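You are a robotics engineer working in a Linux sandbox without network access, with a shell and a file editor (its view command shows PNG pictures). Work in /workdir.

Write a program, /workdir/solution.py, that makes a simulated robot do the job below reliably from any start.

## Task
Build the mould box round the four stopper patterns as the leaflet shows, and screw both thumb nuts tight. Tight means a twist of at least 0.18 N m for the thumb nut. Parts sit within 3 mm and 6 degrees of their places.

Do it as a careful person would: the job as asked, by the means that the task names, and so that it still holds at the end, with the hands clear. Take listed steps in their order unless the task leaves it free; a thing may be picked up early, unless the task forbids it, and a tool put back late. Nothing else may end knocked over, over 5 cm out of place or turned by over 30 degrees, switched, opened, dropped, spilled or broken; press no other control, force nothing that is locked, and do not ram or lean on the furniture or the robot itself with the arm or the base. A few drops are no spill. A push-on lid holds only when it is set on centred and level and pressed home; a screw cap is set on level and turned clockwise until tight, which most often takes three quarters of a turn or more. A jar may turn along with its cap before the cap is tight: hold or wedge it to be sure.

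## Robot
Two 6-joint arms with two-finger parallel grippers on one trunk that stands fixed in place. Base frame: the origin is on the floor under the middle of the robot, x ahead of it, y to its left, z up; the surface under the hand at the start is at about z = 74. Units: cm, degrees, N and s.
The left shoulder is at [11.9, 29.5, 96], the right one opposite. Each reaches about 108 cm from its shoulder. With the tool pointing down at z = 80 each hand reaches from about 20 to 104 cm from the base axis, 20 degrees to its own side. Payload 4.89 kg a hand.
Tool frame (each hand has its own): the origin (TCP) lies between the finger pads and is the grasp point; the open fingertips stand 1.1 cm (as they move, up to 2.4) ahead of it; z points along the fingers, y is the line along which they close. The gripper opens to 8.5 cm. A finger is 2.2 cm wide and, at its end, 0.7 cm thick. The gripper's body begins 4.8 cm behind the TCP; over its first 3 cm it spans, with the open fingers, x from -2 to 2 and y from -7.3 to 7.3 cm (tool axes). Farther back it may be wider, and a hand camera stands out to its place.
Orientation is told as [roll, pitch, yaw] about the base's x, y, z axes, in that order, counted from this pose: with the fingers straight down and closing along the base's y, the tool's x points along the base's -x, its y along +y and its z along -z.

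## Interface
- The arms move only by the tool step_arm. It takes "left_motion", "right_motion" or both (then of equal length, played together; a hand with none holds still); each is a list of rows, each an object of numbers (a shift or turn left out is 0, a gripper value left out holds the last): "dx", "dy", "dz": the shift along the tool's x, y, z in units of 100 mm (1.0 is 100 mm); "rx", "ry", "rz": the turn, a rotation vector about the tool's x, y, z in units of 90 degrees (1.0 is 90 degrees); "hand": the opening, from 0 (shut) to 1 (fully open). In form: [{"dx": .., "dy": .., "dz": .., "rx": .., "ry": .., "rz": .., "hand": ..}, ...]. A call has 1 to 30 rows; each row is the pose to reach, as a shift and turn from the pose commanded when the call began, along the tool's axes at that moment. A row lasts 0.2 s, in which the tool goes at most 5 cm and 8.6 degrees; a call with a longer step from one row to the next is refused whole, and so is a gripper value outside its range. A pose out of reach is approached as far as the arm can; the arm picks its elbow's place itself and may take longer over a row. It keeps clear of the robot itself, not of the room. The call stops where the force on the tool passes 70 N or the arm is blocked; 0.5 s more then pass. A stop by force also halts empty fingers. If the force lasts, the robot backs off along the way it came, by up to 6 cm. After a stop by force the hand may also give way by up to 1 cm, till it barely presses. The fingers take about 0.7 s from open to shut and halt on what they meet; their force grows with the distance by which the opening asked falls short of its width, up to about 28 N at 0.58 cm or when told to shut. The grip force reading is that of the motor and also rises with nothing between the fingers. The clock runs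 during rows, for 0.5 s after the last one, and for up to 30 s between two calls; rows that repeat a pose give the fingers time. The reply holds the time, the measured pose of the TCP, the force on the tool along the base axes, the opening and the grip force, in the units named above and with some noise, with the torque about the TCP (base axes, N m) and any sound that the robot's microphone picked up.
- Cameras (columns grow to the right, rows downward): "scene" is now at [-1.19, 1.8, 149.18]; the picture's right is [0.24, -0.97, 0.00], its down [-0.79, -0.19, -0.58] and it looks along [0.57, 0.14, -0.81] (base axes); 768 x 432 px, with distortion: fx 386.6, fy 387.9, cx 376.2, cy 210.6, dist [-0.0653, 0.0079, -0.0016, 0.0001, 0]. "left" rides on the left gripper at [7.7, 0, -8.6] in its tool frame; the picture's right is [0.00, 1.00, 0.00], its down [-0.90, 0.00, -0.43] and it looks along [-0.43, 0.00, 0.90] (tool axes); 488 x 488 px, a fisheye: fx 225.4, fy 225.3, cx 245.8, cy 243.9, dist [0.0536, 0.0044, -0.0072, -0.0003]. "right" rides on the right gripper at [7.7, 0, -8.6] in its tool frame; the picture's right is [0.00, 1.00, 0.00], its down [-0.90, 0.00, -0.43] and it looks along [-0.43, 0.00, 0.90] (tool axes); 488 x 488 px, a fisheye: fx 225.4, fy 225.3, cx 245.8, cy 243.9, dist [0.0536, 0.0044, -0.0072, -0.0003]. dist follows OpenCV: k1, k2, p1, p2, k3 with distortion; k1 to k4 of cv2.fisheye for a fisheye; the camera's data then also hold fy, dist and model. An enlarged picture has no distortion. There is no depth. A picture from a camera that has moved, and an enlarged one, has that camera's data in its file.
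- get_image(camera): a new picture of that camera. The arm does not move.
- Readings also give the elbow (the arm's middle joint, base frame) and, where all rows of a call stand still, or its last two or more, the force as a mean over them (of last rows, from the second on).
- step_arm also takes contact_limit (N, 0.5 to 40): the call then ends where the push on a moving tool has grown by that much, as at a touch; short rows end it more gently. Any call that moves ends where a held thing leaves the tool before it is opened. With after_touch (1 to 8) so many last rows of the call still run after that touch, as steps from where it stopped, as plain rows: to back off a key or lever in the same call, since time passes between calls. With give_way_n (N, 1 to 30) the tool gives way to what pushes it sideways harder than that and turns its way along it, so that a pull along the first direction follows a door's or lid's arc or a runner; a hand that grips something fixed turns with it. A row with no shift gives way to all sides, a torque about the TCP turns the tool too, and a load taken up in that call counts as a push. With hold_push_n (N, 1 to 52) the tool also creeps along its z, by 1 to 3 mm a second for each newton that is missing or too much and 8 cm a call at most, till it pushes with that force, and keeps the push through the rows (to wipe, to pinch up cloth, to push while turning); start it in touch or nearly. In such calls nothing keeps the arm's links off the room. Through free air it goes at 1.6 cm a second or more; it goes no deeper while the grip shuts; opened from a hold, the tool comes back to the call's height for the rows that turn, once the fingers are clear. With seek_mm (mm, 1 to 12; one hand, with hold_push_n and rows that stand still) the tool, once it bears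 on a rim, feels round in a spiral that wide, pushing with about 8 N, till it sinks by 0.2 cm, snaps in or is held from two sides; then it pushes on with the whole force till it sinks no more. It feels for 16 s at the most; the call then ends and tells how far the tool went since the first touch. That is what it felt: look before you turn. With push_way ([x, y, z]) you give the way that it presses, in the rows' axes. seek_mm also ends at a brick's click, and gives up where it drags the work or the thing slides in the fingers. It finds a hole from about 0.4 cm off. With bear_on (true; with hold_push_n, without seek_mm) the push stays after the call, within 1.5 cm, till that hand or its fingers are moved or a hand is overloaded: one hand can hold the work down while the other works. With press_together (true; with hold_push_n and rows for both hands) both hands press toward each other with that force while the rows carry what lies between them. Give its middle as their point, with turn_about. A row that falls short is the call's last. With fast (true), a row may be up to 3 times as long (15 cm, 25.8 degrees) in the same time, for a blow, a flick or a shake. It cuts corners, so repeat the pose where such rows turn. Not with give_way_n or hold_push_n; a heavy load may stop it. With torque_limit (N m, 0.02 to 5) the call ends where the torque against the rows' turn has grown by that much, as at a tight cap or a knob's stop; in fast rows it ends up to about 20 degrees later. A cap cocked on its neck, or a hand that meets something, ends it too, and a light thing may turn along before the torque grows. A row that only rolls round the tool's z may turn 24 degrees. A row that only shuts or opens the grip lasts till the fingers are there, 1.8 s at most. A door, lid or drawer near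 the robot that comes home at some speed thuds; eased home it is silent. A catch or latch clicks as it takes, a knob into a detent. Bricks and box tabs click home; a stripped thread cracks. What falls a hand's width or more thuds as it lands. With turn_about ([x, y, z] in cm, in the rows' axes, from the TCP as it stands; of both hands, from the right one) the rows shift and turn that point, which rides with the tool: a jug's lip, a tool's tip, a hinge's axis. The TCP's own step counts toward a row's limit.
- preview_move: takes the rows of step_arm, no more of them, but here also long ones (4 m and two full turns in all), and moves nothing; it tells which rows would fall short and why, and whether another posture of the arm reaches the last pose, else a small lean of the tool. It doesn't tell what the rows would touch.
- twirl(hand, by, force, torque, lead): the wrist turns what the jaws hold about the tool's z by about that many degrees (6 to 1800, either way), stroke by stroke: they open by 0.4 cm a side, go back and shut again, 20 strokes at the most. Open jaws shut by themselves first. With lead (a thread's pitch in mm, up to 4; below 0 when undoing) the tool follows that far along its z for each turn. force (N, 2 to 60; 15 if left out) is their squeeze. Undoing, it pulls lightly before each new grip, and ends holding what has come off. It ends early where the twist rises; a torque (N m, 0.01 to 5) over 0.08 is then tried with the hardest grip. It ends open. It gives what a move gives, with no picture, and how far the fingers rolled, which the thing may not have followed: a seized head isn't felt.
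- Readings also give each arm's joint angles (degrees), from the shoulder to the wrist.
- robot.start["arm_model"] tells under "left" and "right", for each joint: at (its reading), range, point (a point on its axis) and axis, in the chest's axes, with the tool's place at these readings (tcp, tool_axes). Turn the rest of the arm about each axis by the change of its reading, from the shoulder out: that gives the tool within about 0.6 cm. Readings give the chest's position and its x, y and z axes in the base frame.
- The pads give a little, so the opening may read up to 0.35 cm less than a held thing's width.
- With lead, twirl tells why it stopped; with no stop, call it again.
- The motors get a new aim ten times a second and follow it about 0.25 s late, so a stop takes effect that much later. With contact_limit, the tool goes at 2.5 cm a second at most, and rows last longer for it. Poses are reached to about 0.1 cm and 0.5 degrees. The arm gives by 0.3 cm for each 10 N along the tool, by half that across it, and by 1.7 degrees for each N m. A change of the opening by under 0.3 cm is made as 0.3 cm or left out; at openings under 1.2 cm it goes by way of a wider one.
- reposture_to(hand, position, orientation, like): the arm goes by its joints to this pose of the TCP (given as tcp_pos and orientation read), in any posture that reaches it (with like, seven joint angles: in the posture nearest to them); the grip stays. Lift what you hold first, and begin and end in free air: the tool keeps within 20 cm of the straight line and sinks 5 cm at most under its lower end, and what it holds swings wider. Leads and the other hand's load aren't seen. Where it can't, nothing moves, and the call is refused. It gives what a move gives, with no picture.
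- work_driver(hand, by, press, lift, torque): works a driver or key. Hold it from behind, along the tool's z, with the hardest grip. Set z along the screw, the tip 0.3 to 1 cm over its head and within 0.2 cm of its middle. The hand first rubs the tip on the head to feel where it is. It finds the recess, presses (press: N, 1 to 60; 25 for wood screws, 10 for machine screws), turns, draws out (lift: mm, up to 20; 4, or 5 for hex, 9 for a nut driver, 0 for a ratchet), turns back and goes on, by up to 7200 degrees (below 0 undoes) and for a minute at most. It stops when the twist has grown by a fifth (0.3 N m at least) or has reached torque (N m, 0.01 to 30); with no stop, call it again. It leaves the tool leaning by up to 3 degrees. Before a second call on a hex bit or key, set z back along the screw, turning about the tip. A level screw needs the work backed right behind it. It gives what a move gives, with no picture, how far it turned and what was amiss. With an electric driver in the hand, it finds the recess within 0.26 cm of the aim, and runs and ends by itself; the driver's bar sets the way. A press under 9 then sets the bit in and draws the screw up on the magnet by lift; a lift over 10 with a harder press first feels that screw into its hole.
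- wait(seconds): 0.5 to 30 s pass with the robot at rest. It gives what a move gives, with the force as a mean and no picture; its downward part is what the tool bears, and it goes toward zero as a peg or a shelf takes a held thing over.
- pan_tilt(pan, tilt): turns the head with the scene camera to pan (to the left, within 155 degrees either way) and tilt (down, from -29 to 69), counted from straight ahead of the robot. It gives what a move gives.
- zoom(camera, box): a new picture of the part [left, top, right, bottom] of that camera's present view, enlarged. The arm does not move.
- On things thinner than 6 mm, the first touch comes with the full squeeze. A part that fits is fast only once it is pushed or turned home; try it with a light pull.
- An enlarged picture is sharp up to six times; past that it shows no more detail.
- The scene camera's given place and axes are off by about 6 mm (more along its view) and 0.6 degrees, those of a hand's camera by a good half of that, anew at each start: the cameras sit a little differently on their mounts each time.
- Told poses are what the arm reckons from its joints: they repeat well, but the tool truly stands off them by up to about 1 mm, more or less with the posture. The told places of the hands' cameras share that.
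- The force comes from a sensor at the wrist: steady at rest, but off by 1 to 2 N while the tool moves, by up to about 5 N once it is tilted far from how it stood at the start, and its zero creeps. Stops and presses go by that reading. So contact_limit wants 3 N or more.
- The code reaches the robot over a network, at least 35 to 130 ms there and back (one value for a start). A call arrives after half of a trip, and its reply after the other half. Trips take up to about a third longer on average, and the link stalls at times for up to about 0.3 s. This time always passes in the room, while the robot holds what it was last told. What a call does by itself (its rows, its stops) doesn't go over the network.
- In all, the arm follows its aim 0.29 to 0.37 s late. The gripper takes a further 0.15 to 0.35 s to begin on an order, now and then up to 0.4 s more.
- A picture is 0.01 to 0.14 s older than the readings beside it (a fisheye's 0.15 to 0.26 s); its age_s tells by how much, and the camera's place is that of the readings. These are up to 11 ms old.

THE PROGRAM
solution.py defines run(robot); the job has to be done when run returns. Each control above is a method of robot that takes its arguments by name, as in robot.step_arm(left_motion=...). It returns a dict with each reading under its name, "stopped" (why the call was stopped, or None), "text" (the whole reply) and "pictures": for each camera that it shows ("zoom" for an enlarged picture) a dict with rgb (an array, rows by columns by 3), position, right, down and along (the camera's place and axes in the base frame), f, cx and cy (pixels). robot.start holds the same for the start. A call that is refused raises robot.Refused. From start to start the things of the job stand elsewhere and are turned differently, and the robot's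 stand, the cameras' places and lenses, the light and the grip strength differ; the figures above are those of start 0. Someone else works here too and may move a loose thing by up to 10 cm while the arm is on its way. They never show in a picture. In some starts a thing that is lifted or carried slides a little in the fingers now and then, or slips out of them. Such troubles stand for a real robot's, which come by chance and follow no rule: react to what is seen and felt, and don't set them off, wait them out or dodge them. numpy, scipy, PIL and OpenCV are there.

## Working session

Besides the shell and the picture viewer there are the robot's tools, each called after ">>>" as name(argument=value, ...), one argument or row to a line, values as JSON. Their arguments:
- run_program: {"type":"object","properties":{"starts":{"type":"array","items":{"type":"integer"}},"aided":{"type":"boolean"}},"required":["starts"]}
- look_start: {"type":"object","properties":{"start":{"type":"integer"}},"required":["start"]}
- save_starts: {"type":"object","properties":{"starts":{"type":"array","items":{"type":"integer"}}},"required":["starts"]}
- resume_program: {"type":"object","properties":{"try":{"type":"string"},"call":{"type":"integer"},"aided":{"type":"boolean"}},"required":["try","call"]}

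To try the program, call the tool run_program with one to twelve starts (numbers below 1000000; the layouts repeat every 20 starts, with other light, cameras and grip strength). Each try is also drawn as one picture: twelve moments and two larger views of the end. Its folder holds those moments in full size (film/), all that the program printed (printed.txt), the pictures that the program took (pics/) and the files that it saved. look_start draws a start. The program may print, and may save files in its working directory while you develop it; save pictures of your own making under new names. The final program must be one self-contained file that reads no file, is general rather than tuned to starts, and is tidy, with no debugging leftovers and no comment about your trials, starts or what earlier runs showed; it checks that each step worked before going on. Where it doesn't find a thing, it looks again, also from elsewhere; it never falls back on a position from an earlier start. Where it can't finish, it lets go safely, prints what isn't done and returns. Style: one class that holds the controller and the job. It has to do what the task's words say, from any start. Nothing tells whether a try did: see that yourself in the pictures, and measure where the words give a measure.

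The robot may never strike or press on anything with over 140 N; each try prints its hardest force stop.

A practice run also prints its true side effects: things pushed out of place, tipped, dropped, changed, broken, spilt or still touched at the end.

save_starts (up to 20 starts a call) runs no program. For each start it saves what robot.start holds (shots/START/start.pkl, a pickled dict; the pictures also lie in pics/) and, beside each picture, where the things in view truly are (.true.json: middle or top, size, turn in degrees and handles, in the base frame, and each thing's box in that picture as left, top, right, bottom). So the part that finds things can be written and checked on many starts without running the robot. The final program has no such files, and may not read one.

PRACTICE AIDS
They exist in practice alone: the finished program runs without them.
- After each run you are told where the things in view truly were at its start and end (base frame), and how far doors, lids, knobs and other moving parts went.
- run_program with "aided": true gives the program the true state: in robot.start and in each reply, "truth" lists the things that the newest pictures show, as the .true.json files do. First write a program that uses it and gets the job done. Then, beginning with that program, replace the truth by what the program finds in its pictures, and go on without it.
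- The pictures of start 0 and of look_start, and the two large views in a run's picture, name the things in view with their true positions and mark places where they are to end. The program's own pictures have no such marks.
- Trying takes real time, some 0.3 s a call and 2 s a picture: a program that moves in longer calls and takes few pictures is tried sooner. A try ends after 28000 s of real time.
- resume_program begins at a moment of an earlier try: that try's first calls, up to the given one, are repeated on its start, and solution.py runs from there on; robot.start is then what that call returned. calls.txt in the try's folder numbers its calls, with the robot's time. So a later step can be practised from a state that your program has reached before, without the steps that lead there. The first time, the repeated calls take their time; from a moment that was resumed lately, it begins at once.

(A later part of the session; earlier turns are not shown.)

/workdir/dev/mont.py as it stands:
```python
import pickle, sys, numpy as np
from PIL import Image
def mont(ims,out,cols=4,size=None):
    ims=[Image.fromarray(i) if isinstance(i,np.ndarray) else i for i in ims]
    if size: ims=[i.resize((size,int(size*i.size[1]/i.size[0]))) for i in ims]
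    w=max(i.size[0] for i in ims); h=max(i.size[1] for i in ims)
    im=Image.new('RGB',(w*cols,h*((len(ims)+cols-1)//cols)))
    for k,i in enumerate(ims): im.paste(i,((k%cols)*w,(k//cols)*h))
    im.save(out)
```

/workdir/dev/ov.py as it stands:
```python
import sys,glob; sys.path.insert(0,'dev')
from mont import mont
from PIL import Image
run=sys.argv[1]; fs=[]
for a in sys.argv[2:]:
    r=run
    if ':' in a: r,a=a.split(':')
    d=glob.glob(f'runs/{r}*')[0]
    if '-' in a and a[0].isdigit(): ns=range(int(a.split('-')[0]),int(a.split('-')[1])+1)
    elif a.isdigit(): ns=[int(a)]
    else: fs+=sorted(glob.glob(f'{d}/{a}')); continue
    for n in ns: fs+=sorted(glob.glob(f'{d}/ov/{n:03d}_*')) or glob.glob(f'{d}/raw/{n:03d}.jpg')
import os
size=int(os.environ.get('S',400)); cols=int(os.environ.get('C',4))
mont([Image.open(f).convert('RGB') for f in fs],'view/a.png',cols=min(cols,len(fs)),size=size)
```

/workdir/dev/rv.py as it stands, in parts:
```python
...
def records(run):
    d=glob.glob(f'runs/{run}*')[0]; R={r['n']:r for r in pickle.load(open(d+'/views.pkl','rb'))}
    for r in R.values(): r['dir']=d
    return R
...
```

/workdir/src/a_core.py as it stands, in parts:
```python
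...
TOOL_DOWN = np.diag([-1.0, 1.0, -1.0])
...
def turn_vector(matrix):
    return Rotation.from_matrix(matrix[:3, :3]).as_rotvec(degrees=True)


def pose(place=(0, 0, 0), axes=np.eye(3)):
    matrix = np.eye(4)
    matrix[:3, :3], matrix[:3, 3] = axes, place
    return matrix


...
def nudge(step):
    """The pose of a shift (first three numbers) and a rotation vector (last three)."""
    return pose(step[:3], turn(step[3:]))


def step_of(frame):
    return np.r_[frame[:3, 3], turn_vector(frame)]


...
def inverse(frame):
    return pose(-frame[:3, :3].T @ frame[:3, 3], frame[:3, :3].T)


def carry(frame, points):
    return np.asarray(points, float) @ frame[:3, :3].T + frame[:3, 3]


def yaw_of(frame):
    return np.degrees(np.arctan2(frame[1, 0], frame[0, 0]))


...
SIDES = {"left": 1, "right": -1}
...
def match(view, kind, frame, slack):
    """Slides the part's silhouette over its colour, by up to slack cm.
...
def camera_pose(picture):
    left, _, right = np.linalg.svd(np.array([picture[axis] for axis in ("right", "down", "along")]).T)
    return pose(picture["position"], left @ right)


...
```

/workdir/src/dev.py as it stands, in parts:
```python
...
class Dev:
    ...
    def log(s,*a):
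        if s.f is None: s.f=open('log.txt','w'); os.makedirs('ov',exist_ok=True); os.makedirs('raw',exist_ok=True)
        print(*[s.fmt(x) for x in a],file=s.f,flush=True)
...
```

View /workdir/view/a.png

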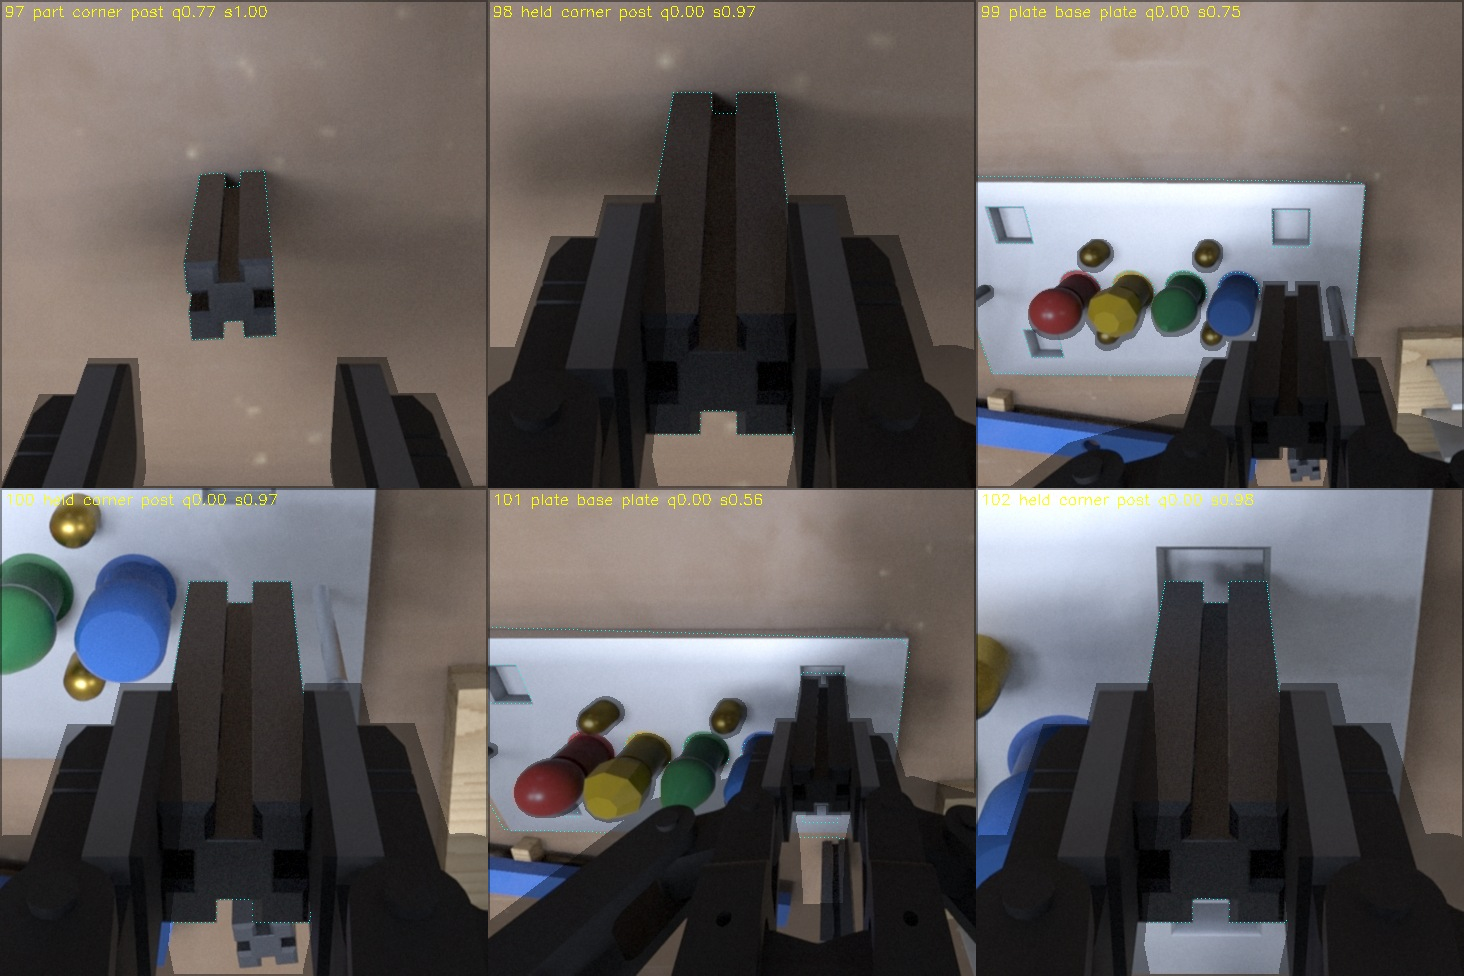

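```bash
cd /workdir && grep -E "^=====|fit (part|held|seated|plate)" runs/011_start8/log.txt | awk '/^=====/{printf "\n%s %s:",$2,$3;next}{if($3!=l)printf " %s%s",substr($2,1,2),$3; l=$3}' | tail -9; echo; S=400 C=4 python dev/ov.py 011_start8 $(grep -A60 "===== long wall" runs/011_start8/log.txt | grep -oE "#[0-9]+" | uniq | head -7 | tr -d '#' | sed -n '1p;2p;5p;7p') $(grep -A60 "===== clamp bar" runs/011_start8/log.txt | grep -oE "#[0-9]+" | uniq | head -7 | tr -d '#'| sed -n '1p;2p;5p;6p') $(grep -A60 "===== thumb" runs/011_start8/log.txt | grep -oE "#[0-9]+" | uniq | head -7 | tr -d '#'| sed -n '2p;5p;6p;7p') $(grep -A60 "===== funnel" runs/011_start8/log.txt | grep -oE "#[0-9]+" | uniq | head -7 | tr -d '#'| sed -n '1p;2p;5p;7p')
```

```text
corner post: pa#116 he#117 pl#118 he#119 pl#120 he#121 se#122
long wall: pa#123 he#124 pl#125 he#126 pl#127 he#128 se#129
long wall: pa#130 he#131 pl#132 he#133 pl#134 he#135 se#136
short wall: pa#137 he#138 pl#139 he#140 pl#141 he#142 he#144
short wall: pa#145 pa#170 he#171 pl#172 he#173 pl#174 he#175 se#176
clamp bar: pa#177 he#178 pl#179 he#180 pl#181 he#182 se#183
thumb nut: pa#184 he#185 pl#186 he#187 pl#188 he#189 se#190
thumb nut: pa#191 he#192 pl#193 he#194 pl#195 he#196 se#197
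funnel [0.,0.]: pa#198 he#199 pl#200 he#201 pl#202 he#203 se#204
```

View /workdir/view/a.png

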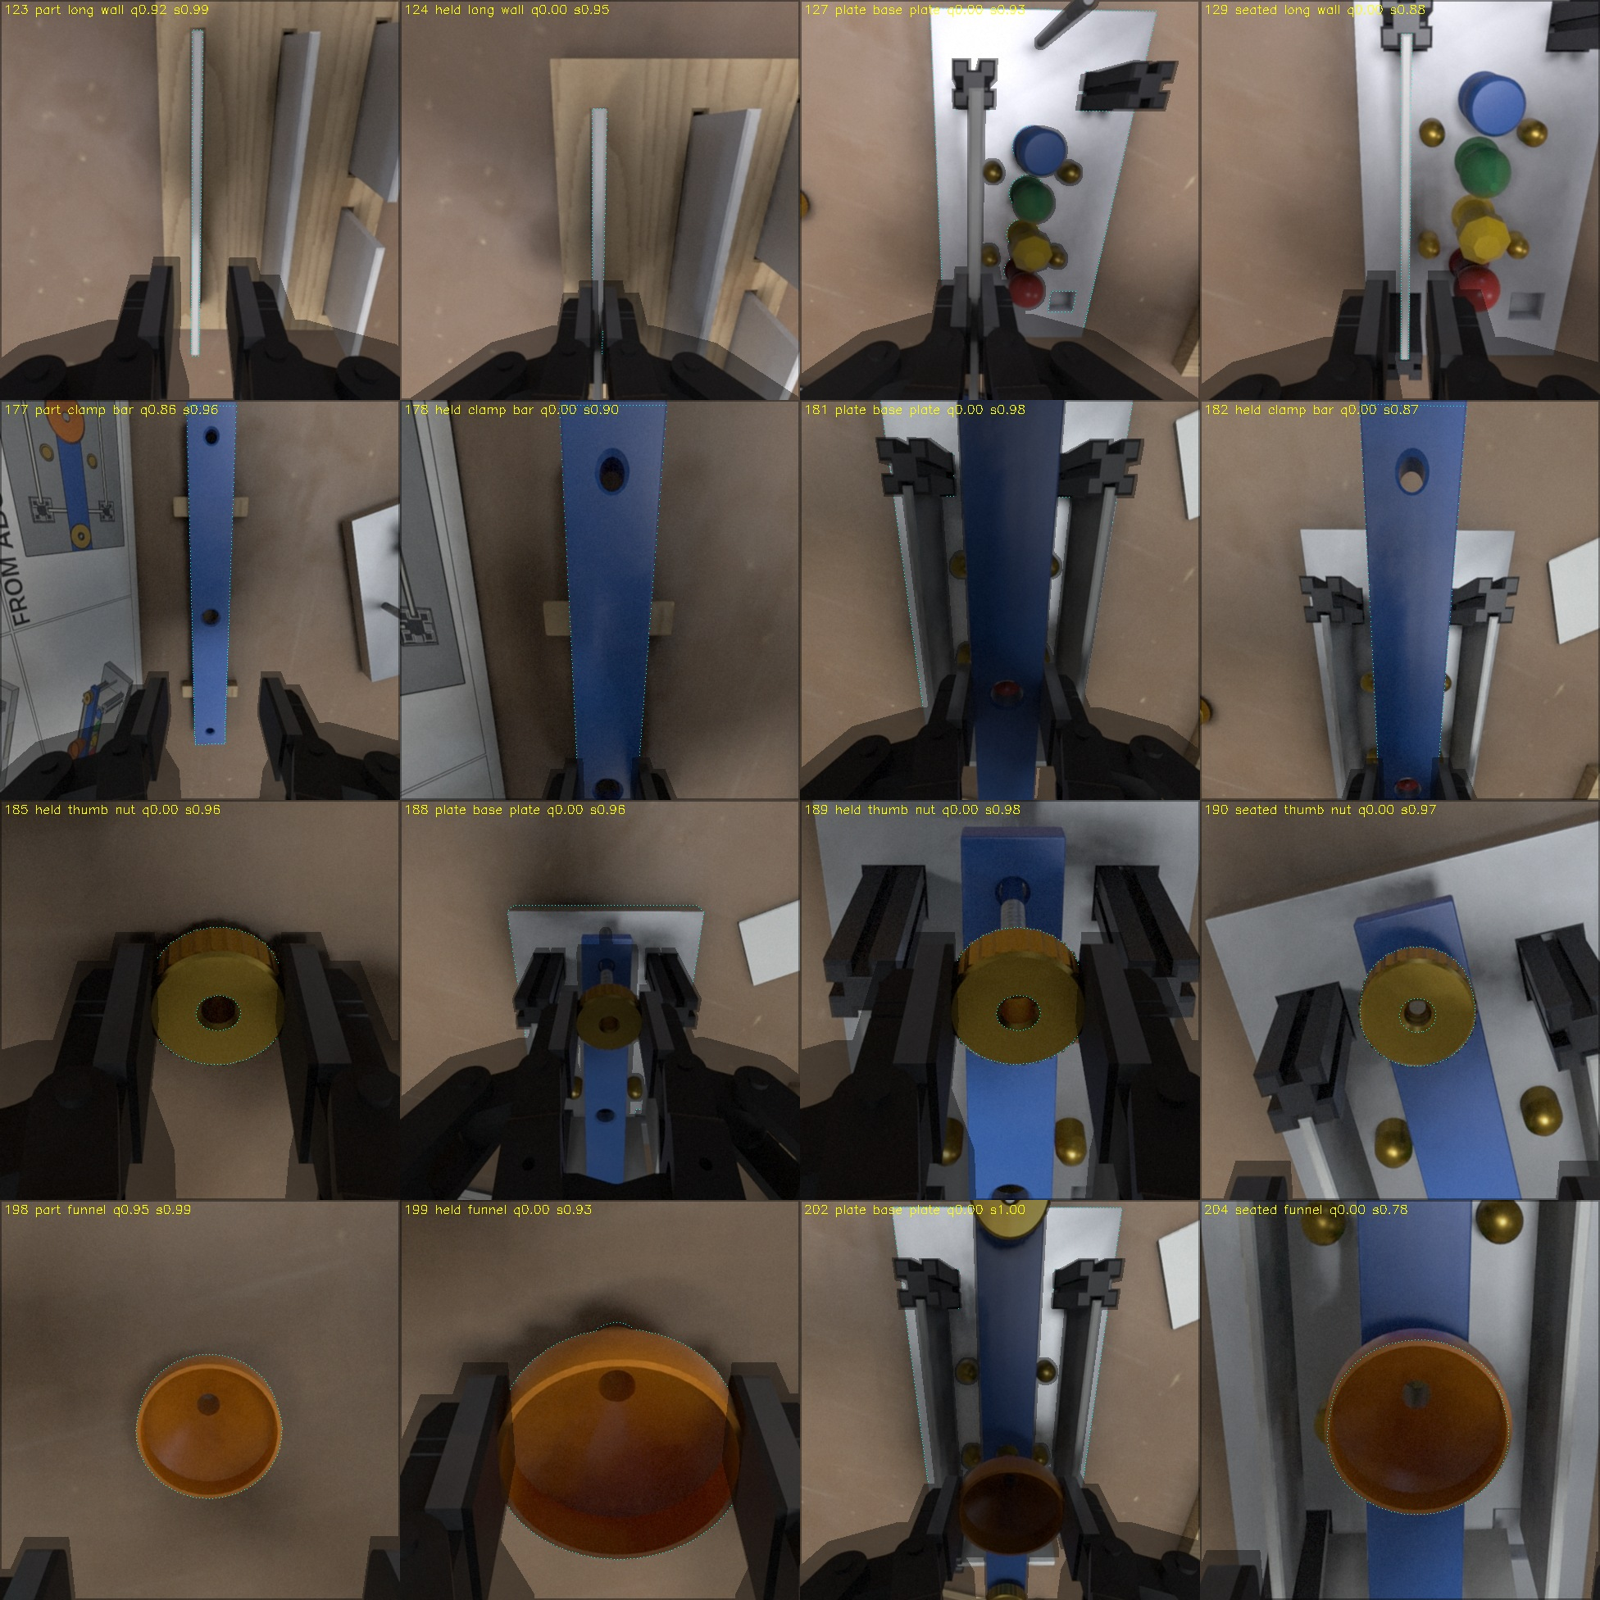

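```bash
cd /workdir && grep -A48 "===== thumb nut \[-11" runs/011_start3/log.txt | grep -vE "fit (plate|held)" | sed -n '8,24p' | sed -E 's/\| (left|right)_[^|]*//g; s/\| (chest|head|time)[^|]*//g' | cut -c1-520; grep -h "twirl" runs/011_start{7,8,11}/log.txt | grep STOP | sed -E 's/\| (left|right)_[^|]*//g; s/\| (chest|head|time)[^|]*//g' | cut -c90-520
```

```text
   . 540 r t922 n1  [46.64,-6.11,76.64] [0.1,-0.4,30.2] e [-0.02,0.,-0.1] F [-0.6,0.,0.] M [-0.04,-0.1,0.01] w 2.75 23.90  
   . 542 r t924 n6 {'contact_limit': 20} [46.61,-6.11,79.74] [0.1,-0.4,30.2] e [-0.04,0.,0.03] F [-0.1,0.3,-0.7] M [-0.05,-0.04,0.02] w 2.75 24.10  
   . 543 r t927 n11  [59.41,-0.45,88.57] [0.,0.1,30.1] e [0.02,0.05,-0.08] F [-0.1,-0.2,-1.] M [0.,-0.05,0.02] w 2.75 23.60  
   . 546 r t928 n1  [59.56,-0.22,88.54] [0.,0.2,30.1] e [-0.02,0.03,-0.03] F [-0.4,-0.1,-1.1] M [-0.01,-0.1,0.01] w 2.75 23.00  
   . 547 r t929 n5 {'contact_limit': 6} [59.62,-0.3,87.16] [0.,0.1,30.1] e [0.04,-0.05,0.01] F [-0.2,0.1,-0.9] M [-0.03,-0.06,0.02] w 2.75 24.10  
   . 550 r t931 n4 {'contact_limit': 6} [59.61,-0.26,86.79] [0.,0.1,30.1] e [0.02,-0.01,-0.01] F [-0.4,0.2,-0.7] M [-0.04,-0.08,0.02] w 2.75 23.50  
   . 551 r t934 n19 {'contact_limit': 4} [59.63,-0.35,85.99] [-0.4,0.3,30.2] e [0.04,-0.1,0.69] F [1.5,-2.,-4.6] M [-0.28,-0.09,0.05] w 2.75 23.40 STOP stopped in row 11 (right hand): touch; the commanded pose now lies on the row's line, as far along as the tool got 
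touch: left 0.74 of 1.05
   . 552 r t937 n12 {'hold_push_n': 4} [59.6,-0.41,85.91] [-0.1,-0.5,-89.7] e [-0.03,-0.06,-0.08] F [-0.5,-6.1,2.6] M [-0.15,-0.05,0.05] w 2.75 24.10  
turned: left 0.66
   . 553 r t999 n0 twirl [59.58,-0.38,85.72] [-0.2,-0.3,-120.3] e [0.,0.,0.] F [-0.2,0.3,-0.4] M [-0.06,-0.06,0.02] w 4.16 0.10  time: 999.0 | fingers rolled: 930.0 | strokes: 6
twirled: left 0.47
   . 554 r t1061 n0 twirl [59.55,-0.46,85.44] [-0.6,0.3,-120.5] e [0.,0.,0.] F [-0.5,0.1,-0.4] M [-0.03,-0.11,0.01] w 4.16 0.10  time: 1061.0 | fingers rolled: 900.0 | strokes: 6
twirled: left 0.19
   . 555 r t1123 n0 twirl [59.51,-0.44,85.15] [-0.2,0.2,-120.1] e [0.,0.,0.] F [-0.5,0.,-0.4] M [-0.02,-0.1,0.02] w 4.12 0.10  time: 1123.4 | fingers rolled: 900.0 | strokes: 6
twirled: left -0.10
   . 556 r t1182 n0 twirl [59.65,-0.39,84.98] [0.6,-0.4,16.3] e [0.,0.,0.] F [-0.5,-0.1,0.] M [-0.01,-0.09,0.01] w 4.12 0.10 STOP the twist at the wrist rose to the torque asked for time: 1182.4 | fingers rolled: 637.0 | strokes: 6 | stopped: the twist at the wrist rose to the torque asked for
 M [-0.04,0.12,0.01] w 4.12 0.10 STOP the twist at the wrist rose to the torque asked for time: 1129.5 | fingers rolled: 625.0 | strokes: 6 | stopped: the twist at the wrist rose to the torque asked for
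8] M [0.13,-0.01,0.02] w 4.07 0.00 STOP the twist at the wrist rose to the torque asked for time: 1074.8 | fingers rolled: 202.0 | strokes: 5 | stopped: the twist at the wrist rose to the torque asked for
.6] M [0.17,0.,0.03] w 4.12 0.00 STOP the twist at the wrist rose to the torque asked for time: 1304.9 | fingers rolled: 621.0 | strokes: 8 | stopped: the twist at the wrist rose to the torque asked for
.7] M [-0.01,-0.02,0.04] w 4.15 0.00 STOP the twist at the wrist rose to the torque asked for time: 1296.4 | fingers rolled: 688.0 | strokes: 6 | stopped: the twist at the wrist rose to the torque asked for
 M [-0.21,0.07,0.02] w 4.15 0.20 STOP the twist at the wrist rose to the torque asked for time: 1511.8 | fingers rolled: 219.0 | strokes: 5 | stopped: the twist at the wrist rose to the torque asked for
```

```bash
cd /workdir && grep -A26 "===== long wall" runs/011_start11/log.txt | head -27 | sed -E 's/\| (left|right)_[^|]*//g; s/\| (chest|head|time)[^|]*//g' | cut -c1-260
```

```text
===== long wall [0.,-4.2]
plan long wall left [68.35,36.55,74.5] angle 0 lean 0 room 1.13 cost 1.60 direct True
   . 356 l t685 n18  [68.25,36.52,87.8] [-0.1,0.1,96.3] e [-0.1,-0.03,-0.1] F [0.4,0.4,0.1] M [-0.12,0.05,-0.01] w 1.83 0.00  
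  fit part #125 long wall [68.32,36.59,74.5] yaw 95.81 d [0.05,0.02,0.] [0.05,0.,-0.19] q 0.81 sup 0.90
   . 358 l t689 n7 {'contact_limit': 6} [68.3,36.55,81.68] [-0.1,0.1,96.3] e [-0.03,-0.04,-0.06] F [0.1,0.5,0.4] M [-0.09,0.03,0.] w 1.83 0.10  
   . 359 l t690 n5 {'contact_limit': 6} [68.29,36.57,80.69] [-0.1,0.1,95.8] e [-0.04,-0.02,-0.05] F [0.3,0.5,0.4] M [-0.1,0.06,-0.01] w 1.83 0.20  
   . 360 l t692 n1  [68.29,36.57,80.69] [-0.1,0.1,95.8] e [-0.03,-0.02,-0.04] F [0.,0.2,0.4] M [-0.06,0.02,-0.01] w 0.40 21.00  
  fit held #126 long wall [68.35,36.54,74.53] yaw 95.64 d [0.13,-0.2,0.] [0.02,0.,-0.17] q 0.00 sup 0.81
  fit held #126 long wall [68.35,36.57,74.7] yaw 95.61 d [0.03,-0.,0.18] [-0.01,0.12,-0.03] q 0.00 sup 0.84
   . 362 l t694 n6 {'contact_limit': 20} [68.26,36.62,83.64] [-0.1,0.1,95.8] e [-0.05,0.04,-0.07] F [0.1,0.4,-1.2] M [-0.08,0.04,-0.01] w 0.40 21.00  
   . 363 l t700 n24  [72.48,14.67,94.65] [-0.1,-0.3,-66.2] e [-0.05,0.01,0.05] F [-0.2,1.,-0.8] M [-0.17,-0.01,-0.01] w 0.40 21.40  
   . 364 l t702 n8  [73.3,10.51,92.23] [0.2,-0.1,-97.] e [-0.03,0.02,0.02] F [0.2,0.7,0.5] M [-0.13,0.04,0.] w 0.40 21.10  
  fit plate #127 base plate [68.96,10.91,73.99] yaw 82.78 d [0.03,-0.01,-0.03] [-0.,0.,-0.03] q 0.00 sup 0.99
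  fit held #128 long wall [73.26,10.26,86.2] yaw -97.13 d [0.,0.,-0.] [0.,-0.,0.] q 0.00 sup 0.83
  fit held #128 long wall [73.24,10.16,86.07] yaw -97.00 d [0.1,-0.,-0.13] [-0.17,-1.28,0.14] q 0.00 sup 0.90
   . 367 l t703 n1  [73.31,10.52,92.23] [0.2,-0.1,-96.9] e [-0.04,0.01,0.] F [0.2,0.7,0.2] M [-0.13,0.03,0.] w 0.40 21.20  
   . 368 l t706 n7 {'contact_limit': 6} [73.33,10.52,88.74] [0.2,-0.1,-96.9] e [-0.02,0.01,0.06] F [0.1,0.4,0.] M [-0.1,0.02,0.] w 0.40 21.70  
  fit plate #129 base plate [68.98,10.9,74.04] yaw 82.81 d [-0.01,-0.02,0.05] [0.,0.,0.03] q 0.00 sup 0.98
  fit held #130 long wall [73.3,10.24,82.77] yaw -97.11 d [-0.,-0.,-0.] [-0.,-0.,0.] q 0.00 sup 0.87
  fit held #130 long wall [73.29,10.18,82.64] yaw -96.98 d [0.06,-0.,-0.13] [-0.16,-0.96,0.13] q 0.00 sup 0.90
   . 371 l t707 n3 {'contact_limit': 6} [73.31,10.5,88.45] [0.2,-0.1,-96.9] e [-0.06,-0.01,0.02] F [0.1,0.5,0.1] M [-0.12,0.03,-0.01] w 0.40 21.00  
   . 372 l t711 n12 {'contact_limit': 5} [73.4,10.51,87.56] [0.,-0.2,-97.2] e [0.03,0.,0.23] F [0.1,1.7,3.8] M [-0.35,0.02,0.02] w 0.40 21.70  
   . 373 l t714 n17 {'contact_limit': 10} [73.41,10.53,84.51] [0.1,-0.1,-97.3] e [0.04,0.02,2.03] F [0.1,0.5,1.3] M [-0.07,0.02,0.01] w 0.40 21.30 STOP stopped in row 14 (left hand): touch; the commanded pose now lies on the row's line, as far along as the too
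touch: left 2.53 of 5.95
   . 374 l t716 n6 {'hold_push_n': 15} [73.45,10.51,84.49] [0.,0.1,-97.2] e [0.04,-0.02,-0.02] F [-0.1,2.,14.2] M [-0.19,0.08,0.] w 0.40 20.70  
pressed: left 2.51 off [0.01,0.08,-2.51]
TROUBLE RuntimeError('the long wall did not go home')
```

```bash
cd /workdir && cat > dev/t8.py <<'EOF'
from rv import *
for run in sys.argv[1:]:
    R=records(run)
    for side in SIDES:
        rs=[r for r in R.values() if r['side']==side]
        print(run,side,'corr',rs[-1]['correction'],'mount',step_of(rs[0]['mount'])[:3])
        o=[]
        for r in rs:
            f=r.get('fits',[])
            if f and f[0]['tag']=='held' and R[r['n']-1].get('fits',[{}])[0].get('tag')=='part':
                d=step_of(inverse(f[0]['before'])@f[0]['after']); o.append('%s %.2f,%.2f'%(f[0]['kind'][:3],d[0],d[1]))
        print('   ',' | '.join(o))
EOF
python dev/t8.py 011_start3 011_start7 011_start8 011_start11; grep -E "^calib" runs/011_start11/log.txt; sed -n '30,50p' runs/011_start11/log.txt | cut -c1-130
```

```text
011_start3 left corr [-0.21  0.16 -0.35  0.05  0.34  0.32] mount [ 7.78 -0.08 -8.54]
    poi -0.06,-0.12 | fac 0.01,-0.08 | loc -0.03,-0.13 | loc -0.06,-0.14 | loc -0.11,-0.14 | loc -0.06,-0.14 | cor -0.04,-0.07 | cor -0.08,-0.07 | cor 0.00,-0.07 | cor -0.02,-0.09 | lon -0.01,-0.14 | lon -0.09,-0.14 | sho 0.09,-0.20 | sho -0.07,-0.24 | cla 0.01,-0.10 | thu -0.01,-0.13
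011_start3 right corr [-0.06 -0.08 -0.06  0.11  0.02  0.03] mount [ 7.66 -0.03 -8.56]
    dru 0.09,-0.05 | bal 0.02,-0.07 | thu 0.04,-0.06 | fun 0.05,-0.06
011_start7 left corr [ 0.07  0.09  0.44 -0.11  0.2   0.09] mount [ 7.78 -0.01 -8.55]
    loc 0.05,-0.11 | cor 0.01,-0.03 | cor 0.01,-0.06 | cor -0.03,-0.03 | cor -0.09,-0.03 | lon -0.11,-0.06 | lon -0.07,-0.07 | sho -0.01,-0.08 | sho 0.03,-0.00 | cla -0.00,-0.05
011_start7 right corr [-0.01 -0.06  0.29  0.22 -0.22 -0.13] mount [ 7.66 -0.02 -8.56]
    bal 0.07,-0.04 | fac 0.02,-0.04 | poi 0.05,-0.02 | dru 0.06,-0.02 | loc 0.04,-0.05 | loc 0.04,-0.04 | loc 0.03,-0.05 | thu 0.03,-0.03 | thu 0.13,-0.03 | fun 0.02,-0.03
011_start8 left corr [-0.14  0.19  0.04 -0.25  0.03 -0.06] mount [ 7.61 -0.14 -8.55]
    cor -0.02,-0.12 | cor -0.06,-0.10 | cor -0.05,-0.12 | cor 0.09,-0.10 | lon -0.06,-0.22 | lon -0.04,-0.21 | sho 0.02,-0.19 | sho 0.08,-0.19
011_start8 right corr [-0.34 -0.09  0.08 -0.28 -0.01  0.07] mount [ 7.66  0.   -8.55]
    dru 0.01,-0.02 | poi 0.01,-0.02 | fac -0.02,-0.01 | bal -0.03,-0.01 | loc 0.03,-0.01 | loc 0.04,-0.02 | loc -0.04,-0.04 | loc 0.13,-0.01 | cla 0.06,-0.03 | thu 0.00,-0.01 | thu 0.10,-0.02 | fun 0.05,-0.02
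011_start11 left corr [-0.01 -0.3   0.31  0.25 -0.04  0.04] mount [ 7.66 -0.12 -8.54]
    fac -0.09,-0.13 | cor 0.04,-0.13 | cor -0.07,-0.13 | cor 0.03,-0.18 | cor -0.11,-0.16 | lon 0.13,-0.20 | lon -0.00,-0.18 | sho 0.01,-0.16 | sho -0.01,-0.18 | cla -0.08,-0.16 | thu -0.09,-0.19 | fun -0.12,-0.19
011_start11 right corr [ 0.03 -0.12  0.19  0.02  0.13  0.01] mount [ 7.69  0.   -8.55]
    dru 0.03,-0.03 | poi 0.01,-0.03 | bal -0.03,-0.02 | loc -0.00,-0.03 | loc -0.01,-0.02 | loc -0.02,-0.04 | loc -0.04,-0.04 | thu -0.00,-0.02
calibrated right [0.03,-0.12,0.19,0.02,0.13,0.01] [68.94,10.92] 82.86 1.00
calibrated left [-0.01,-0.3,0.31,0.25,-0.04,0.04] [68.98,10.9] 82.78 0.97
   . 53 r t64 n4  [79.98,-3.92,107.98] [0.2,-19.8,0.] e [-0.02,0.08,-0.02] F [-0.4,0.4,0.2] M [-0.08,-0.09,0.01] w 8.53 0.10  
   . 55 r t68 n11  [63.09,19.46,106.77] [0.,-0.1,27.9] e [-0.08,0.,0.02] F [-0.2,1.1,0.7] M [-0.16,-0.03,0.01] w 8.53 0.00  
   . 57 r t72 n19  [69.26,10.82,106.75] [-0.1,0.2,-91.9] e [-0.04,0.02,0.] F [0.5,0.1,0.1] M [-0.02,0.09,0.01] w 8.53 0.00  
   . 59 r t77 n19  [69.34,10.84,106.73] [0.,-0.1,27.9] e [0.04,0.04,-0.02] F [0.5,0.4,0.2] M [-0.06,0.06,0.] w 8.53 0.10  
   . 61 r t82 n19  [69.27,10.8,106.76] [0.1,-0.1,147.9] e [-0.03,0.,0.01] F [0.4,0.6,1.1] M [-0.08,0.07,0.] w 8.53 0.10  
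   . 63 r t84 n8  [69.32,10.76,89.75] [0.1,-0.1,147.9] e [0.02,-0.04,-0.] F [0.2,-0.1,0.2] M [0.02,0.02,0.02] w 8.53 0.00  
   . 65 r t88 n19  [69.32,10.77,89.77] [0.,-0.2,27.8] e [0.02,-0.03,0.02] F [0.4,0.1,0.4] M [-0.02,0.05,0.01] w 8.53 0.00  
   . 67 r t93 n19  [69.3,10.77,89.73] [-0.2,-0.2,-91.9] e [-0.,-0.03,-0.02] F [0.1,0.1,0.7] M [-0.03,0.,0.04] w 8.53 0.00  
   . 69 r t98 n19  [74.34,1.06,106.69] [0.1,-0.2,27.6] e [-0.1,-0.01,-0.06] F [0.1,-0.1,0.5] M [0.02,0.02,0.01] w 8.53 0.10  
calibrated right [0.03,-0.12,0.19,0.02,0.13,0.01] [68.94,10.92] 82.86 1.00
   . 71 r t104 n23  [42.,-61.96,108.] [0.,-0.1,0.1] e [-0.,0.04,-0.] F [0.,0.2,0.2] M [-0.03,0.01,0.01] w 8.53 0.00  
   . 72 l t108 n16  [71.7,21.6,106.71] [0.1,0.2,-14.1] e [0.05,0.02,-0.04] F [-0.5,0.6,0.3] M [-0.11,-0.05,0.01] w 8.53 0.10  
   . 74 l t112 n19  [68.98,10.93,106.72] [-0.1,0.,-134.2] e [0.04,0.01,-0.03] F [0.,0.4,0.4] M [-0.09,0.02,-0.01] w 8.53 0.00  
   . 76 l t117 n19  [68.97,10.93,106.72] [0.1,-0.1,-14.3] e [0.03,0.01,-0.03] F [0.1,0.5,0.] M [-0.11,0.04,0.] w 8.53 0.20  
   . 78 l t122 n19  [68.95,10.92,106.75] [0.,0.2,105.7] e [0.01,-0.,-0.] F [-0.1,0.1,0.] M [-0.04,0.,0.] w 8.53 0.00  
   . 80 l t124 n8  [68.95,10.91,89.76] [0.,0.2,105.7] e [0.01,-0.01,0.01] F [0.1,0.1,0.5] M [-0.04,0.03,0.] w 8.53 0.00  
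   . 82 l t129 n19  [68.94,10.95,89.78] [-0.1,0.1,-14.3] e [-0.,0.03,0.03] F [-0.5,0.,0.4] M [-0.02,-0.08,-0.01] w 8.53 0.00  
   . 84 l t133 n19  [68.93,10.95,89.76] [0.2,0.,-134.3] e [-0.01,0.03,0.01] F [-0.2,-0.3,0.4] M [0.01,-0.01,0.] w 8.53 0.10  
   . 86 l t138 n19  [66.2,0.27,106.72] [0.2,-0.2,-14.1] e [-0.03,0.01,-0.03] F [0.3,0.3,-0.3] M [-0.08,0.05,-0.02] w 8.53 0.10  
calibrated left [-0.01,-0.3,0.31,0.25,-0.04,0.04] [68.98,10.9] 82.78 0.97
survey plate [68.98,10.9] 82.78 cla0.92(82,11) lon0.78(68,37) lon0.74(64,36) sho0.79(72,42) sho0.79(73,32) fun0.90(51,-5) bal0.91(
```

```bash
cd /workdir && cat > dev/t9.py <<'EOF'
from rv import *
import re
for run in sys.argv[1:]:
    R=records(run); d=R[1]['dir']; reads={}
    for l in open(d+'/log.txt'):
        m=re.match(r'\s+\. (\d+) ([lr]) .*?\[([-\d.,]+)\] \[([-\d.,]+)\] e',l)
        if m: reads[int(m[1])]=(m[2],pose(eval(m[3]),Rotation.from_euler('xyz',eval(m[4]),degrees=True).as_matrix()@TOOL_DOWN))
    for side in SIDES:
        M=[]
        for r in R.values():
            if r['side']==side and r['call']-1 in reads:
                M.append(step_of(inverse(reads[r['call']-1][1])@camera_pose(r['pic'])@inverse(r['mount'])))
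                m0=r['mount']
        M=np.array(M); print(run,side,'start',m0[:3,3],turn_vector(m0),'median diff',np.median(M,0),'sd',M.std(0), 'abs',(nudge(np.median(M,0))@m0)[:3,3],turn_vector(nudge(np.median(M,0))@m0))
EOF
python dev/t9.py 011_start3 011_start7 011_start8 011_start11; cat start0/pics/000_left.json | head -30
```

```text
011_start3 left start [ 7.78 -0.08 -8.54] [-19.91 -19.97  88.28] median diff [-0.02  0.   -0.01 -0.01 -0.01 -0.03] sd [0.08 0.06 0.02 0.05 0.05 0.03] abs [ 7.77 -0.09 -8.55] [-19.93 -19.97  88.25]
011_start3 right start [ 7.66 -0.03 -8.56] [-19.91 -19.96  88.24] median diff [ 0.02  0.02  0.01 -0.02  0.01  0.02] sd [0.02 0.02 0.02 0.06 0.05 0.03] abs [ 7.67 -0.01 -8.55] [-19.92 -19.94  88.26]
011_start7 left start [ 7.78 -0.01 -8.55] [-19.92 -19.96  88.45] median diff [ 0.01 -0.01 -0.01 -0.01  0.01  0.  ] sd [0.07 0.08 0.02 0.06 0.06 0.03] abs [ 7.79 -0.02 -8.56] [-19.92 -19.95  88.46]
011_start7 right start [ 7.66 -0.02 -8.56] [-19.91 -19.98  88.47] median diff [ 0.02  0.01  0.01 -0.06 -0.   -0.02] sd [0.02 0.02 0.02 0.05 0.06 0.03] abs [ 7.68 -0.02 -8.55] [-19.96 -19.93  88.46]
011_start8 left start [ 7.61 -0.14 -8.55] [-20.08 -19.94  88.33] median diff [-0.01  0.04  0.01  0.02  0.03  0.03] sd [0.06 0.07 0.02 0.04 0.06 0.03] abs [ 7.6  -0.09 -8.54] [-20.03 -19.94  88.35]
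011_start8 right start [ 7.66  0.   -8.55] [-20.08 -19.95  88.34] median diff [0.   0.01 0.01 0.01 0.01 0.01] sd [0.02 0.02 0.02 0.05 0.05 0.04] abs [ 7.66  0.01 -8.54] [-20.06 -19.96  88.34]
011_start11 left start [ 7.66 -0.12 -8.54] [-20.01 -20.09  88.4 ] median diff [ 0.01  0.03 -0.02  0.    0.03 -0.05] sd [0.05 0.06 0.02 0.05 0.04 0.03] abs [ 7.67 -0.09 -8.56] [-19.99 -20.06  88.35]
011_start11 right start [ 7.69  0.   -8.55] [-19.99 -20.08  88.38] median diff [-0.02  0.01 -0.01  0.01  0.03 -0.02] sd [0.02 0.02 0.02 0.05 0.06 0.03] abs [ 7.66  0.01 -8.56] [-19.96 -20.06  88.36]
{"position": [51.87, 52.42, 111.99], "right": [-0.0003, 1.0, 0.0001], "down": [0.9022, 0.0002, 0.4312], "along": [0.4312, 0.0003, -0.9022], "f": 225.4, "cx": 245.8, "cy": 243.9, "fy": 225.3, "dist": [0.0536, 0.0044, -0.0072, -0.0003], "model": "fisheye", "age_s": 0.222}
```

```bash
cd /workdir && cat > dev/t9.py <<'EOF'
from rv import *
import re
for run in sys.argv[1:]:
    R=records(run); d=R[1]['dir']; reads={}
    for l in open(d+'/log.txt'):
        m=re.match(r'\s+\. (\d+) ([lr]) .*?\[([-\d.,]+)\] \[([-\d.,]+)\] e',l)
        if m: reads[int(m[1])]=(m[2],pose(eval(m[3]),Rotation.from_euler('xyz',eval(m[4]),degrees=True).as_matrix()@TOOL_DOWN))
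    for side in SIDES:
        A=[];b=[];P=[]
        for r in R.values():
            if r['side']==side and r['call']-1 in reads:
                T=reads[r['call']-1][1]; C=camera_pose(r['pic'])
                A.append(np.c_[T[:3,:3],np.eye(3)[:,:2]]); b.append(C[:3,3]-T[:3,3]); P.append((T,C))
        x=np.linalg.lstsq(np.vstack(A),np.concatenate(b),rcond=None)[0]; res=(np.vstack(A)@x-np.concatenate(b)).reshape(-1,3)
        print(run,side,x,res.std(0))
        if run.endswith('11') and side=='left':
            for T,C in P[:60:3]: print('   ',T[:3,3],round(yaw_of(T@np.diag([-1,1,-1,1]))),C[:3,3]-carry(T,(7.7,0,-8.55)))
EOF
python dev/t9.py 011_start3 011_start7 011_start8 011_start11
```

```text
011_start3 left [ 7.69  0.   -8.55 -0.1  -0.08] [0.02 0.02 0.02]
011_start3 right [ 7.68 -0.   -8.55  0.02 -0.01] [0.01 0.02 0.02]
011_start7 left [ 7.68  0.   -8.56 -0.12 -0.02] [0.02 0.01 0.02]
011_start7 right [ 7.69 -0.   -8.55  0.01 -0.02] [0.02 0.02 0.02]
011_start8 left [ 7.68  0.   -8.54  0.06 -0.13] [0.02 0.02 0.02]
011_start8 right [ 7.68  0.   -8.54  0.02  0.01] [0.01 0.02 0.02]
011_start11 left [ 7.68 -0.   -8.57  0.   -0.1 ] [0.02 0.02 0.02]
    [ 44.04  54.03 108.01] 0 [ 0.01 -0.09  0.  ]
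    [ 80.03  53.89 108.03] 0 [-0.02 -0.09 -0.01]
    [ 60.99  34.06 108.03] 0 [ 0.03 -0.11 -0.01]
    [ 61.01  14.02 108.02] 0 [ 0.01 -0.09  0.04]
    [ 71.7   21.6  106.71] -14 [ 0.02 -0.1   0.01]
    [ 68.95  10.92 106.75] 106 [-0.02 -0.06  0.  ]
    [68.93 10.95 89.76] -134 [-0.01 -0.09  0.  ]
    [50.77  4.4  78.3 ] -28 [ 0.03 -0.1   0.04]
    [69.13 12.68 88.47] -75 [ 0.04 -0.11  0.01]
    [65.73 20.1  92.82] -7 [ 0.01 -0.1   0.01]
    [52.64 21.96 87.85] 15 [ 0.02 -0.08  0.02]
    [63.67  3.23 83.51] -7 [ 0.01 -0.12  0.02]
    [84.9  36.15 80.8 ] 31 [ 0.04 -0.1   0.01]
    [71.72  1.88 89.64] -9 [ 0.   -0.1   0.02]
    [74.26 19.02 92.97] -7 [ 0.04 -0.12  0.  ]
    [68.25 36.52 87.8 ] 96 [ 0.   -0.04  0.01]
    [73.33 10.52 88.74] -97 [ 0.03 -0.12  0.03]
    [53.03 15.01 88.  ] 0 [ 0.01 -0.11 -0.02]
    [50.2  14.98 87.92] 0 [ 0.02 -0.09  0.  ]
    [64.94 11.41 88.82] -97 [-0.01 -0.13  0.03]
011_start11 right [ 7.68  0.   -8.56  0.02  0.01] [0.02 0.02 0.02]
```

```bash
cd /workdir && for s in 3 7; do grep -A22 "===== funnel" runs/011_start$s/log.txt | grep -B12 TROUBLE | cut -c1-190; done; grep -A22 "===== thumb nut \[11" runs/011_start7/log.txt | grep -B9 TROUBLE | cut -c1-190;  grep -A22 "===== thumb nut \[11" runs/011_start3/log.txt | grep -B4 TROUBLE | cut -c1-220; grep -B8 "TROUBLE.*missed" runs/011_start3/log.txt | cut -c1-200
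```

```text
   . 578 r t1227 n9 {'contact_limit': 6} [47.53,-27.33,79.89] [0.,0.,-0.2] e [0.03,0.06,0.03] F [-0.1,-0.1,-0.3] M [0.02,-0.06,0.03] w 5.83 0.00  
   . 579 r t1229 n6 {'contact_limit': 6} [47.57,-27.35,78.87] [0.,0.,-0.2] e [0.07,0.04,0.01] F [-0.5,-0.2,-0.1] M [0.02,-0.11,0.03] w 5.83 0.00  
   . 580 r t1230 n1  [47.57,-27.35,78.88] [0.,0.,-0.2] e [0.05,0.03,0.02] F [-0.3,-0.1,-0.4] M [0.,-0.08,0.03] w 4.39 23.50  
  fit held #199 funnel [47.53,-27.38,73.86] yaw -0.26 d [0.05,-0.06,0.] [-0.1,-0.06,-0.01] q 0.00 sup 0.96
  fit held #199 funnel [47.52,-27.4,73.88] yaw -0.26 d [-0.01,-0.02,0.02] [-0.27,-0.01,0.] q 0.00 sup 0.96
   . 582 r t1232 n6 {'contact_limit': 20} [47.55,-27.35,81.86] [0.,0.,-0.2] e [0.01,0.02,-0.01] F [-0.5,-0.3,-1.] M [0.03,-0.11,0.02] w 4.39 23.80  
   . 583 r t1237 n18  [59.51,11.01,91.01] [0.,0.2,30.2] e [-0.09,0.04,0.04] F [-0.1,-0.1,0.1] M [-0.01,-0.05,0.02] w 4.39 23.90  
  fit plate #200 base plate [59.5,10.74,74.05] yaw 90.01 d [-0.17,0.1,0.09] [0.,0.,-0.2] q 0.00 sup 0.98
  fit held #201 funnel [59.47,10.91,86.] yaw 30.19 d [-0.,-0.,-0.] [0.,-0.,0.] q 0.00 sup 0.94
  fit held #201 funnel [59.49,10.9,85.99] yaw 30.20 d [0.01,-0.02,-0.01] [-0.3,-0.09,0.01] q 0.00 sup 0.94
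   . 586 r t1238 n1  [59.45,10.81,91.01] [0.,0.2,30.2] e [-0.05,0.01,0.] F [-0.4,-0.1,0.2] M [0.,-0.08,0.02] w 4.39 23.50  
   . 587 r t1239 n6 {'contact_limit': 6} [59.45,10.81,89.33] [0.,0.2,30.2] e [-0.05,0.01,0.81] F [-0.3,0.,1.] M [-0.06,-0.07,0.03] w 4.39 23.60 STOP stopped in row 3 (right hand): touch; the
TROUBLE RuntimeError('the funnel met something over its seat')
   . 524 r t1182 n8 {'contact_limit': 6} [68.87,-20.43,79.96] [-0.2,0.,-15.] e [-0.04,0.03,0.02] F [0.9,0.1,0.2] M [-0.06,0.13,0.03] w 5.80 0.10  
   . 525 r t1183 n6 {'contact_limit': 6} [68.88,-20.43,78.97] [-0.2,0.,-15.] e [-0.03,0.03,0.03] F [0.9,0.1,0.5] M [-0.06,0.13,0.03] w 5.80 0.00  
   . 526 r t1186 n1  [68.88,-20.43,78.98] [-0.2,0.,-15.] e [-0.02,0.02,0.03] F [0.9,0.,0.7] M [-0.05,0.13,0.02] w 4.32 31.70  
  fit held #175 funnel [68.9,-20.44,73.93] yaw -14.98 d [0.02,-0.03,-0.] [0.01,0.09,-0.] q 0.00 sup 0.88
  fit held #175 funnel [68.96,-20.41,73.87] yaw -15.00 d [0.06,0.05,-0.06] [0.71,-0.23,-0.02] q 0.00 sup 0.95
   . 528 r t1188 n6 {'contact_limit': 20} [68.86,-20.43,82.01] [-0.2,0.,-15.] e [-0.04,0.01,0.05] F [0.9,-0.1,-0.1] M [-0.03,0.12,0.] w 4.32 31.40  
   . 529 r t1191 n15  [52.1,5.53,91.05] [-0.2,-0.2,28.8] e [-0.02,-0.02,-0.03] F [1.2,-0.3,0.7] M [0.01,0.13,0.04] w 4.32 30.80  
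  fit plate #176 base plate [52.21,5.55,74.03] yaw 88.58 d [-0.,-0.02,-0.01] [0.,-0.,-0.03] q 0.00 sup 0.98
  fit held #177 funnel [52.19,5.6,85.95] yaw 28.75 d [-0.,-0.,-0.] [0.,0.,-0.] q 0.00 sup 0.96
  fit held #177 funnel [52.21,5.6,85.94] yaw 28.76 d [0.02,-0.01,-0.02] [-0.09,-0.16,0.01] q 0.00 sup 0.94
   . 532 r t1192 n1  [52.19,5.55,91.05] [-0.2,-0.2,28.8] e [0.05,0.,0.] F [1.2,-0.2,0.5] M [-0.01,0.15,0.02] w 4.32 31.50  
   . 533 r t1194 n6 {'contact_limit': 6} [52.17,5.57,89.48] [-0.2,-0.3,28.7] e [0.03,0.02,0.96] F [1.2,0.,1.7] M [-0.02,0.11,0.03] w 4.32 31.80 STOP stopped in row 3 (right hand): touch; the
TROUBLE RuntimeError('the funnel met something over its seat')
  fit held #169 thumb nut [72.31,-35.47,74.22] yaw -90.08 d [-0.2,-0.,0.22] [0.21,0.9,0.] q 0.00 sup 0.96
   . 508 r t1148 n6 {'contact_limit': 20} [72.33,-35.5,79.77] [0.2,-0.2,-90.1] e [0.03,0.02,0.03] F [1.3,-0.4,-0.4] M [0.03,0.17,0.] w 2.68 32.00  
   . 509 r t1154 n23  [52.31,16.78,88.71] [-0.1,0.3,28.9] e [-0.06,-0.01,0.03] F [1.,-0.1,0.2] M [-0.04,0.12,0.02] w 2.68 31.80  
  fit plate #170 base plate [52.19,5.55,74.04] yaw 88.60 d [-0.1,0.09,0.09] [0.,-0.,-0.15] q 0.00 sup 0.99
  fit held #171 thumb nut [52.23,16.73,86.16] yaw 28.91 d [-0.,-0.,-0.] [-0.,-0.,0.] q 0.00 sup 0.51
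  fit held #171 thumb nut [52.21,16.73,86.38] yaw 28.90 d [-0.02,0.01,0.22] [0.21,-1.56,0.] q 0.00 sup 0.94
SLIDE [-0.02,0.01,0.22,0.21,-1.56,0.]
   . 512 r t1155 n1  [52.32,16.67,88.65] [-0.2,1.4,28.9] e [-0.05,-0.06,-0.06] F [0.7,0.,0.7] M [-0.04,0.11,0.02] w 2.68 32.20  
   . 513 r t1156 n5 {'contact_limit': 6} [52.38,16.79,87.87] [0.2,1.2,28.9] e [0.01,0.06,0.82] F [0.6,-1.4,4.2] M [-0.01,0.17,0.02] w 2.68 31.70 STOP stopped in row 3 (right hand): touch; th
TROUBLE RuntimeError('the thumb nut met something over its seat')
  fit held #194 thumb nut [62.83,-10.74,74.] yaw -30.11 d [-0.01,-0.13,0.] [0.07,-0.01,-0.] q 0.00 sup 0.80
  fit held #194 thumb nut [62.72,-10.64,74.17] yaw -30.09 d [-0.15,0.03,0.17] [1.24,0.95,0.] q 0.00 sup 0.93
   . 567 l t1207 n6 {'contact_limit': 20} [62.88,-10.59,79.69] [0.2,-0.1,-30.1] e [-0.01,0.01,-0.03] F [-1.4,-2.,-2.3] M [0.27,-0.2,0.01] w 2.75 24.00  
   . 568 l t1208 n16  [62.61,-7.67,91.06] [0.1,0.,-27.3] e [3.02,-29.91,2.39] F [-1.3,-2.4,-0.6] M [0.36,-0.19,0.] w 0.00 19.80 STOP stopped in row 4 (left hand): the held thing left the tool;  
TROUBLE LookupError('the thumb nut slipped out of the fingers')
===== drum pattern [-5.1,0.]
plan drum pattern right [45.85,-13.32,74.] angle 15 lean 0 room 2.31 cost 0.78 direct True
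   . 88 l t149 n20  [42.,61.96,107.98] [0.1,0.2,-0.2] e [0.,-0.04,-0.02] F [0.4,-1.1,-0.3] M [0.14,0.06,-0.01] w 8.51 0.00  
   . 89 r t153 n18  [45.86,-13.24,87.91] [0.,0.,14.7] e [0.01,0.08,0.01] F [-0.1,-0.1,-0.1] M [0.01,-0.03,0.01] w 4.09 0.00  
  fit part #41 drum pattern [45.78,-13.3,74.] yaw 0.00 d [-0.07,0.02,-0.] [-0.,-0.,0.] q 0.88 sup 0.86
   . 91 r t157 n9 {'contact_limit': 6} [45.75,-13.34,79.23] [0.,0.,14.7] e [-0.03,-0.04,0.05] F [-0.5,0.3,0.1] M [-0.06,-0.07,0.01] w 4.09 0.00  
   . 92 r t159 n6 {'contact_limit': 6} [45.78,-13.3,78.15] [0.,0.,15.2] e [-0.,0.,-0.03] F [-0.1,0.4,0.3] M [-0.06,-0.02,0.] w 4.09 0.00  
   . 93 r t161 n1  [45.78,-13.3,78.15] [0.,0.,15.2] e [-0.,0.,-0.02] F [-0.1,0.2,0.] M [-0.03,-0.03,0.] w 0.00 14.00  
TROUBLE LookupError('the fingers missed the drum pattern')
```

```bash
cd /workdir && ls runs/011_start3/film | head -20; S=500 C=3 python dev/ov.py 011_start3 200 202 011_start7:170 011_start7:172 011_start7:176 011_start7:178
```

```text
00_0s.png
01_37s.png
02_75s.png
03_125s.png
04_188s.png
05_279s.png
06_441s.png
07_610s.png
08_794s.png
09_928s.png
10_1123s.png
11_1261s.png
```

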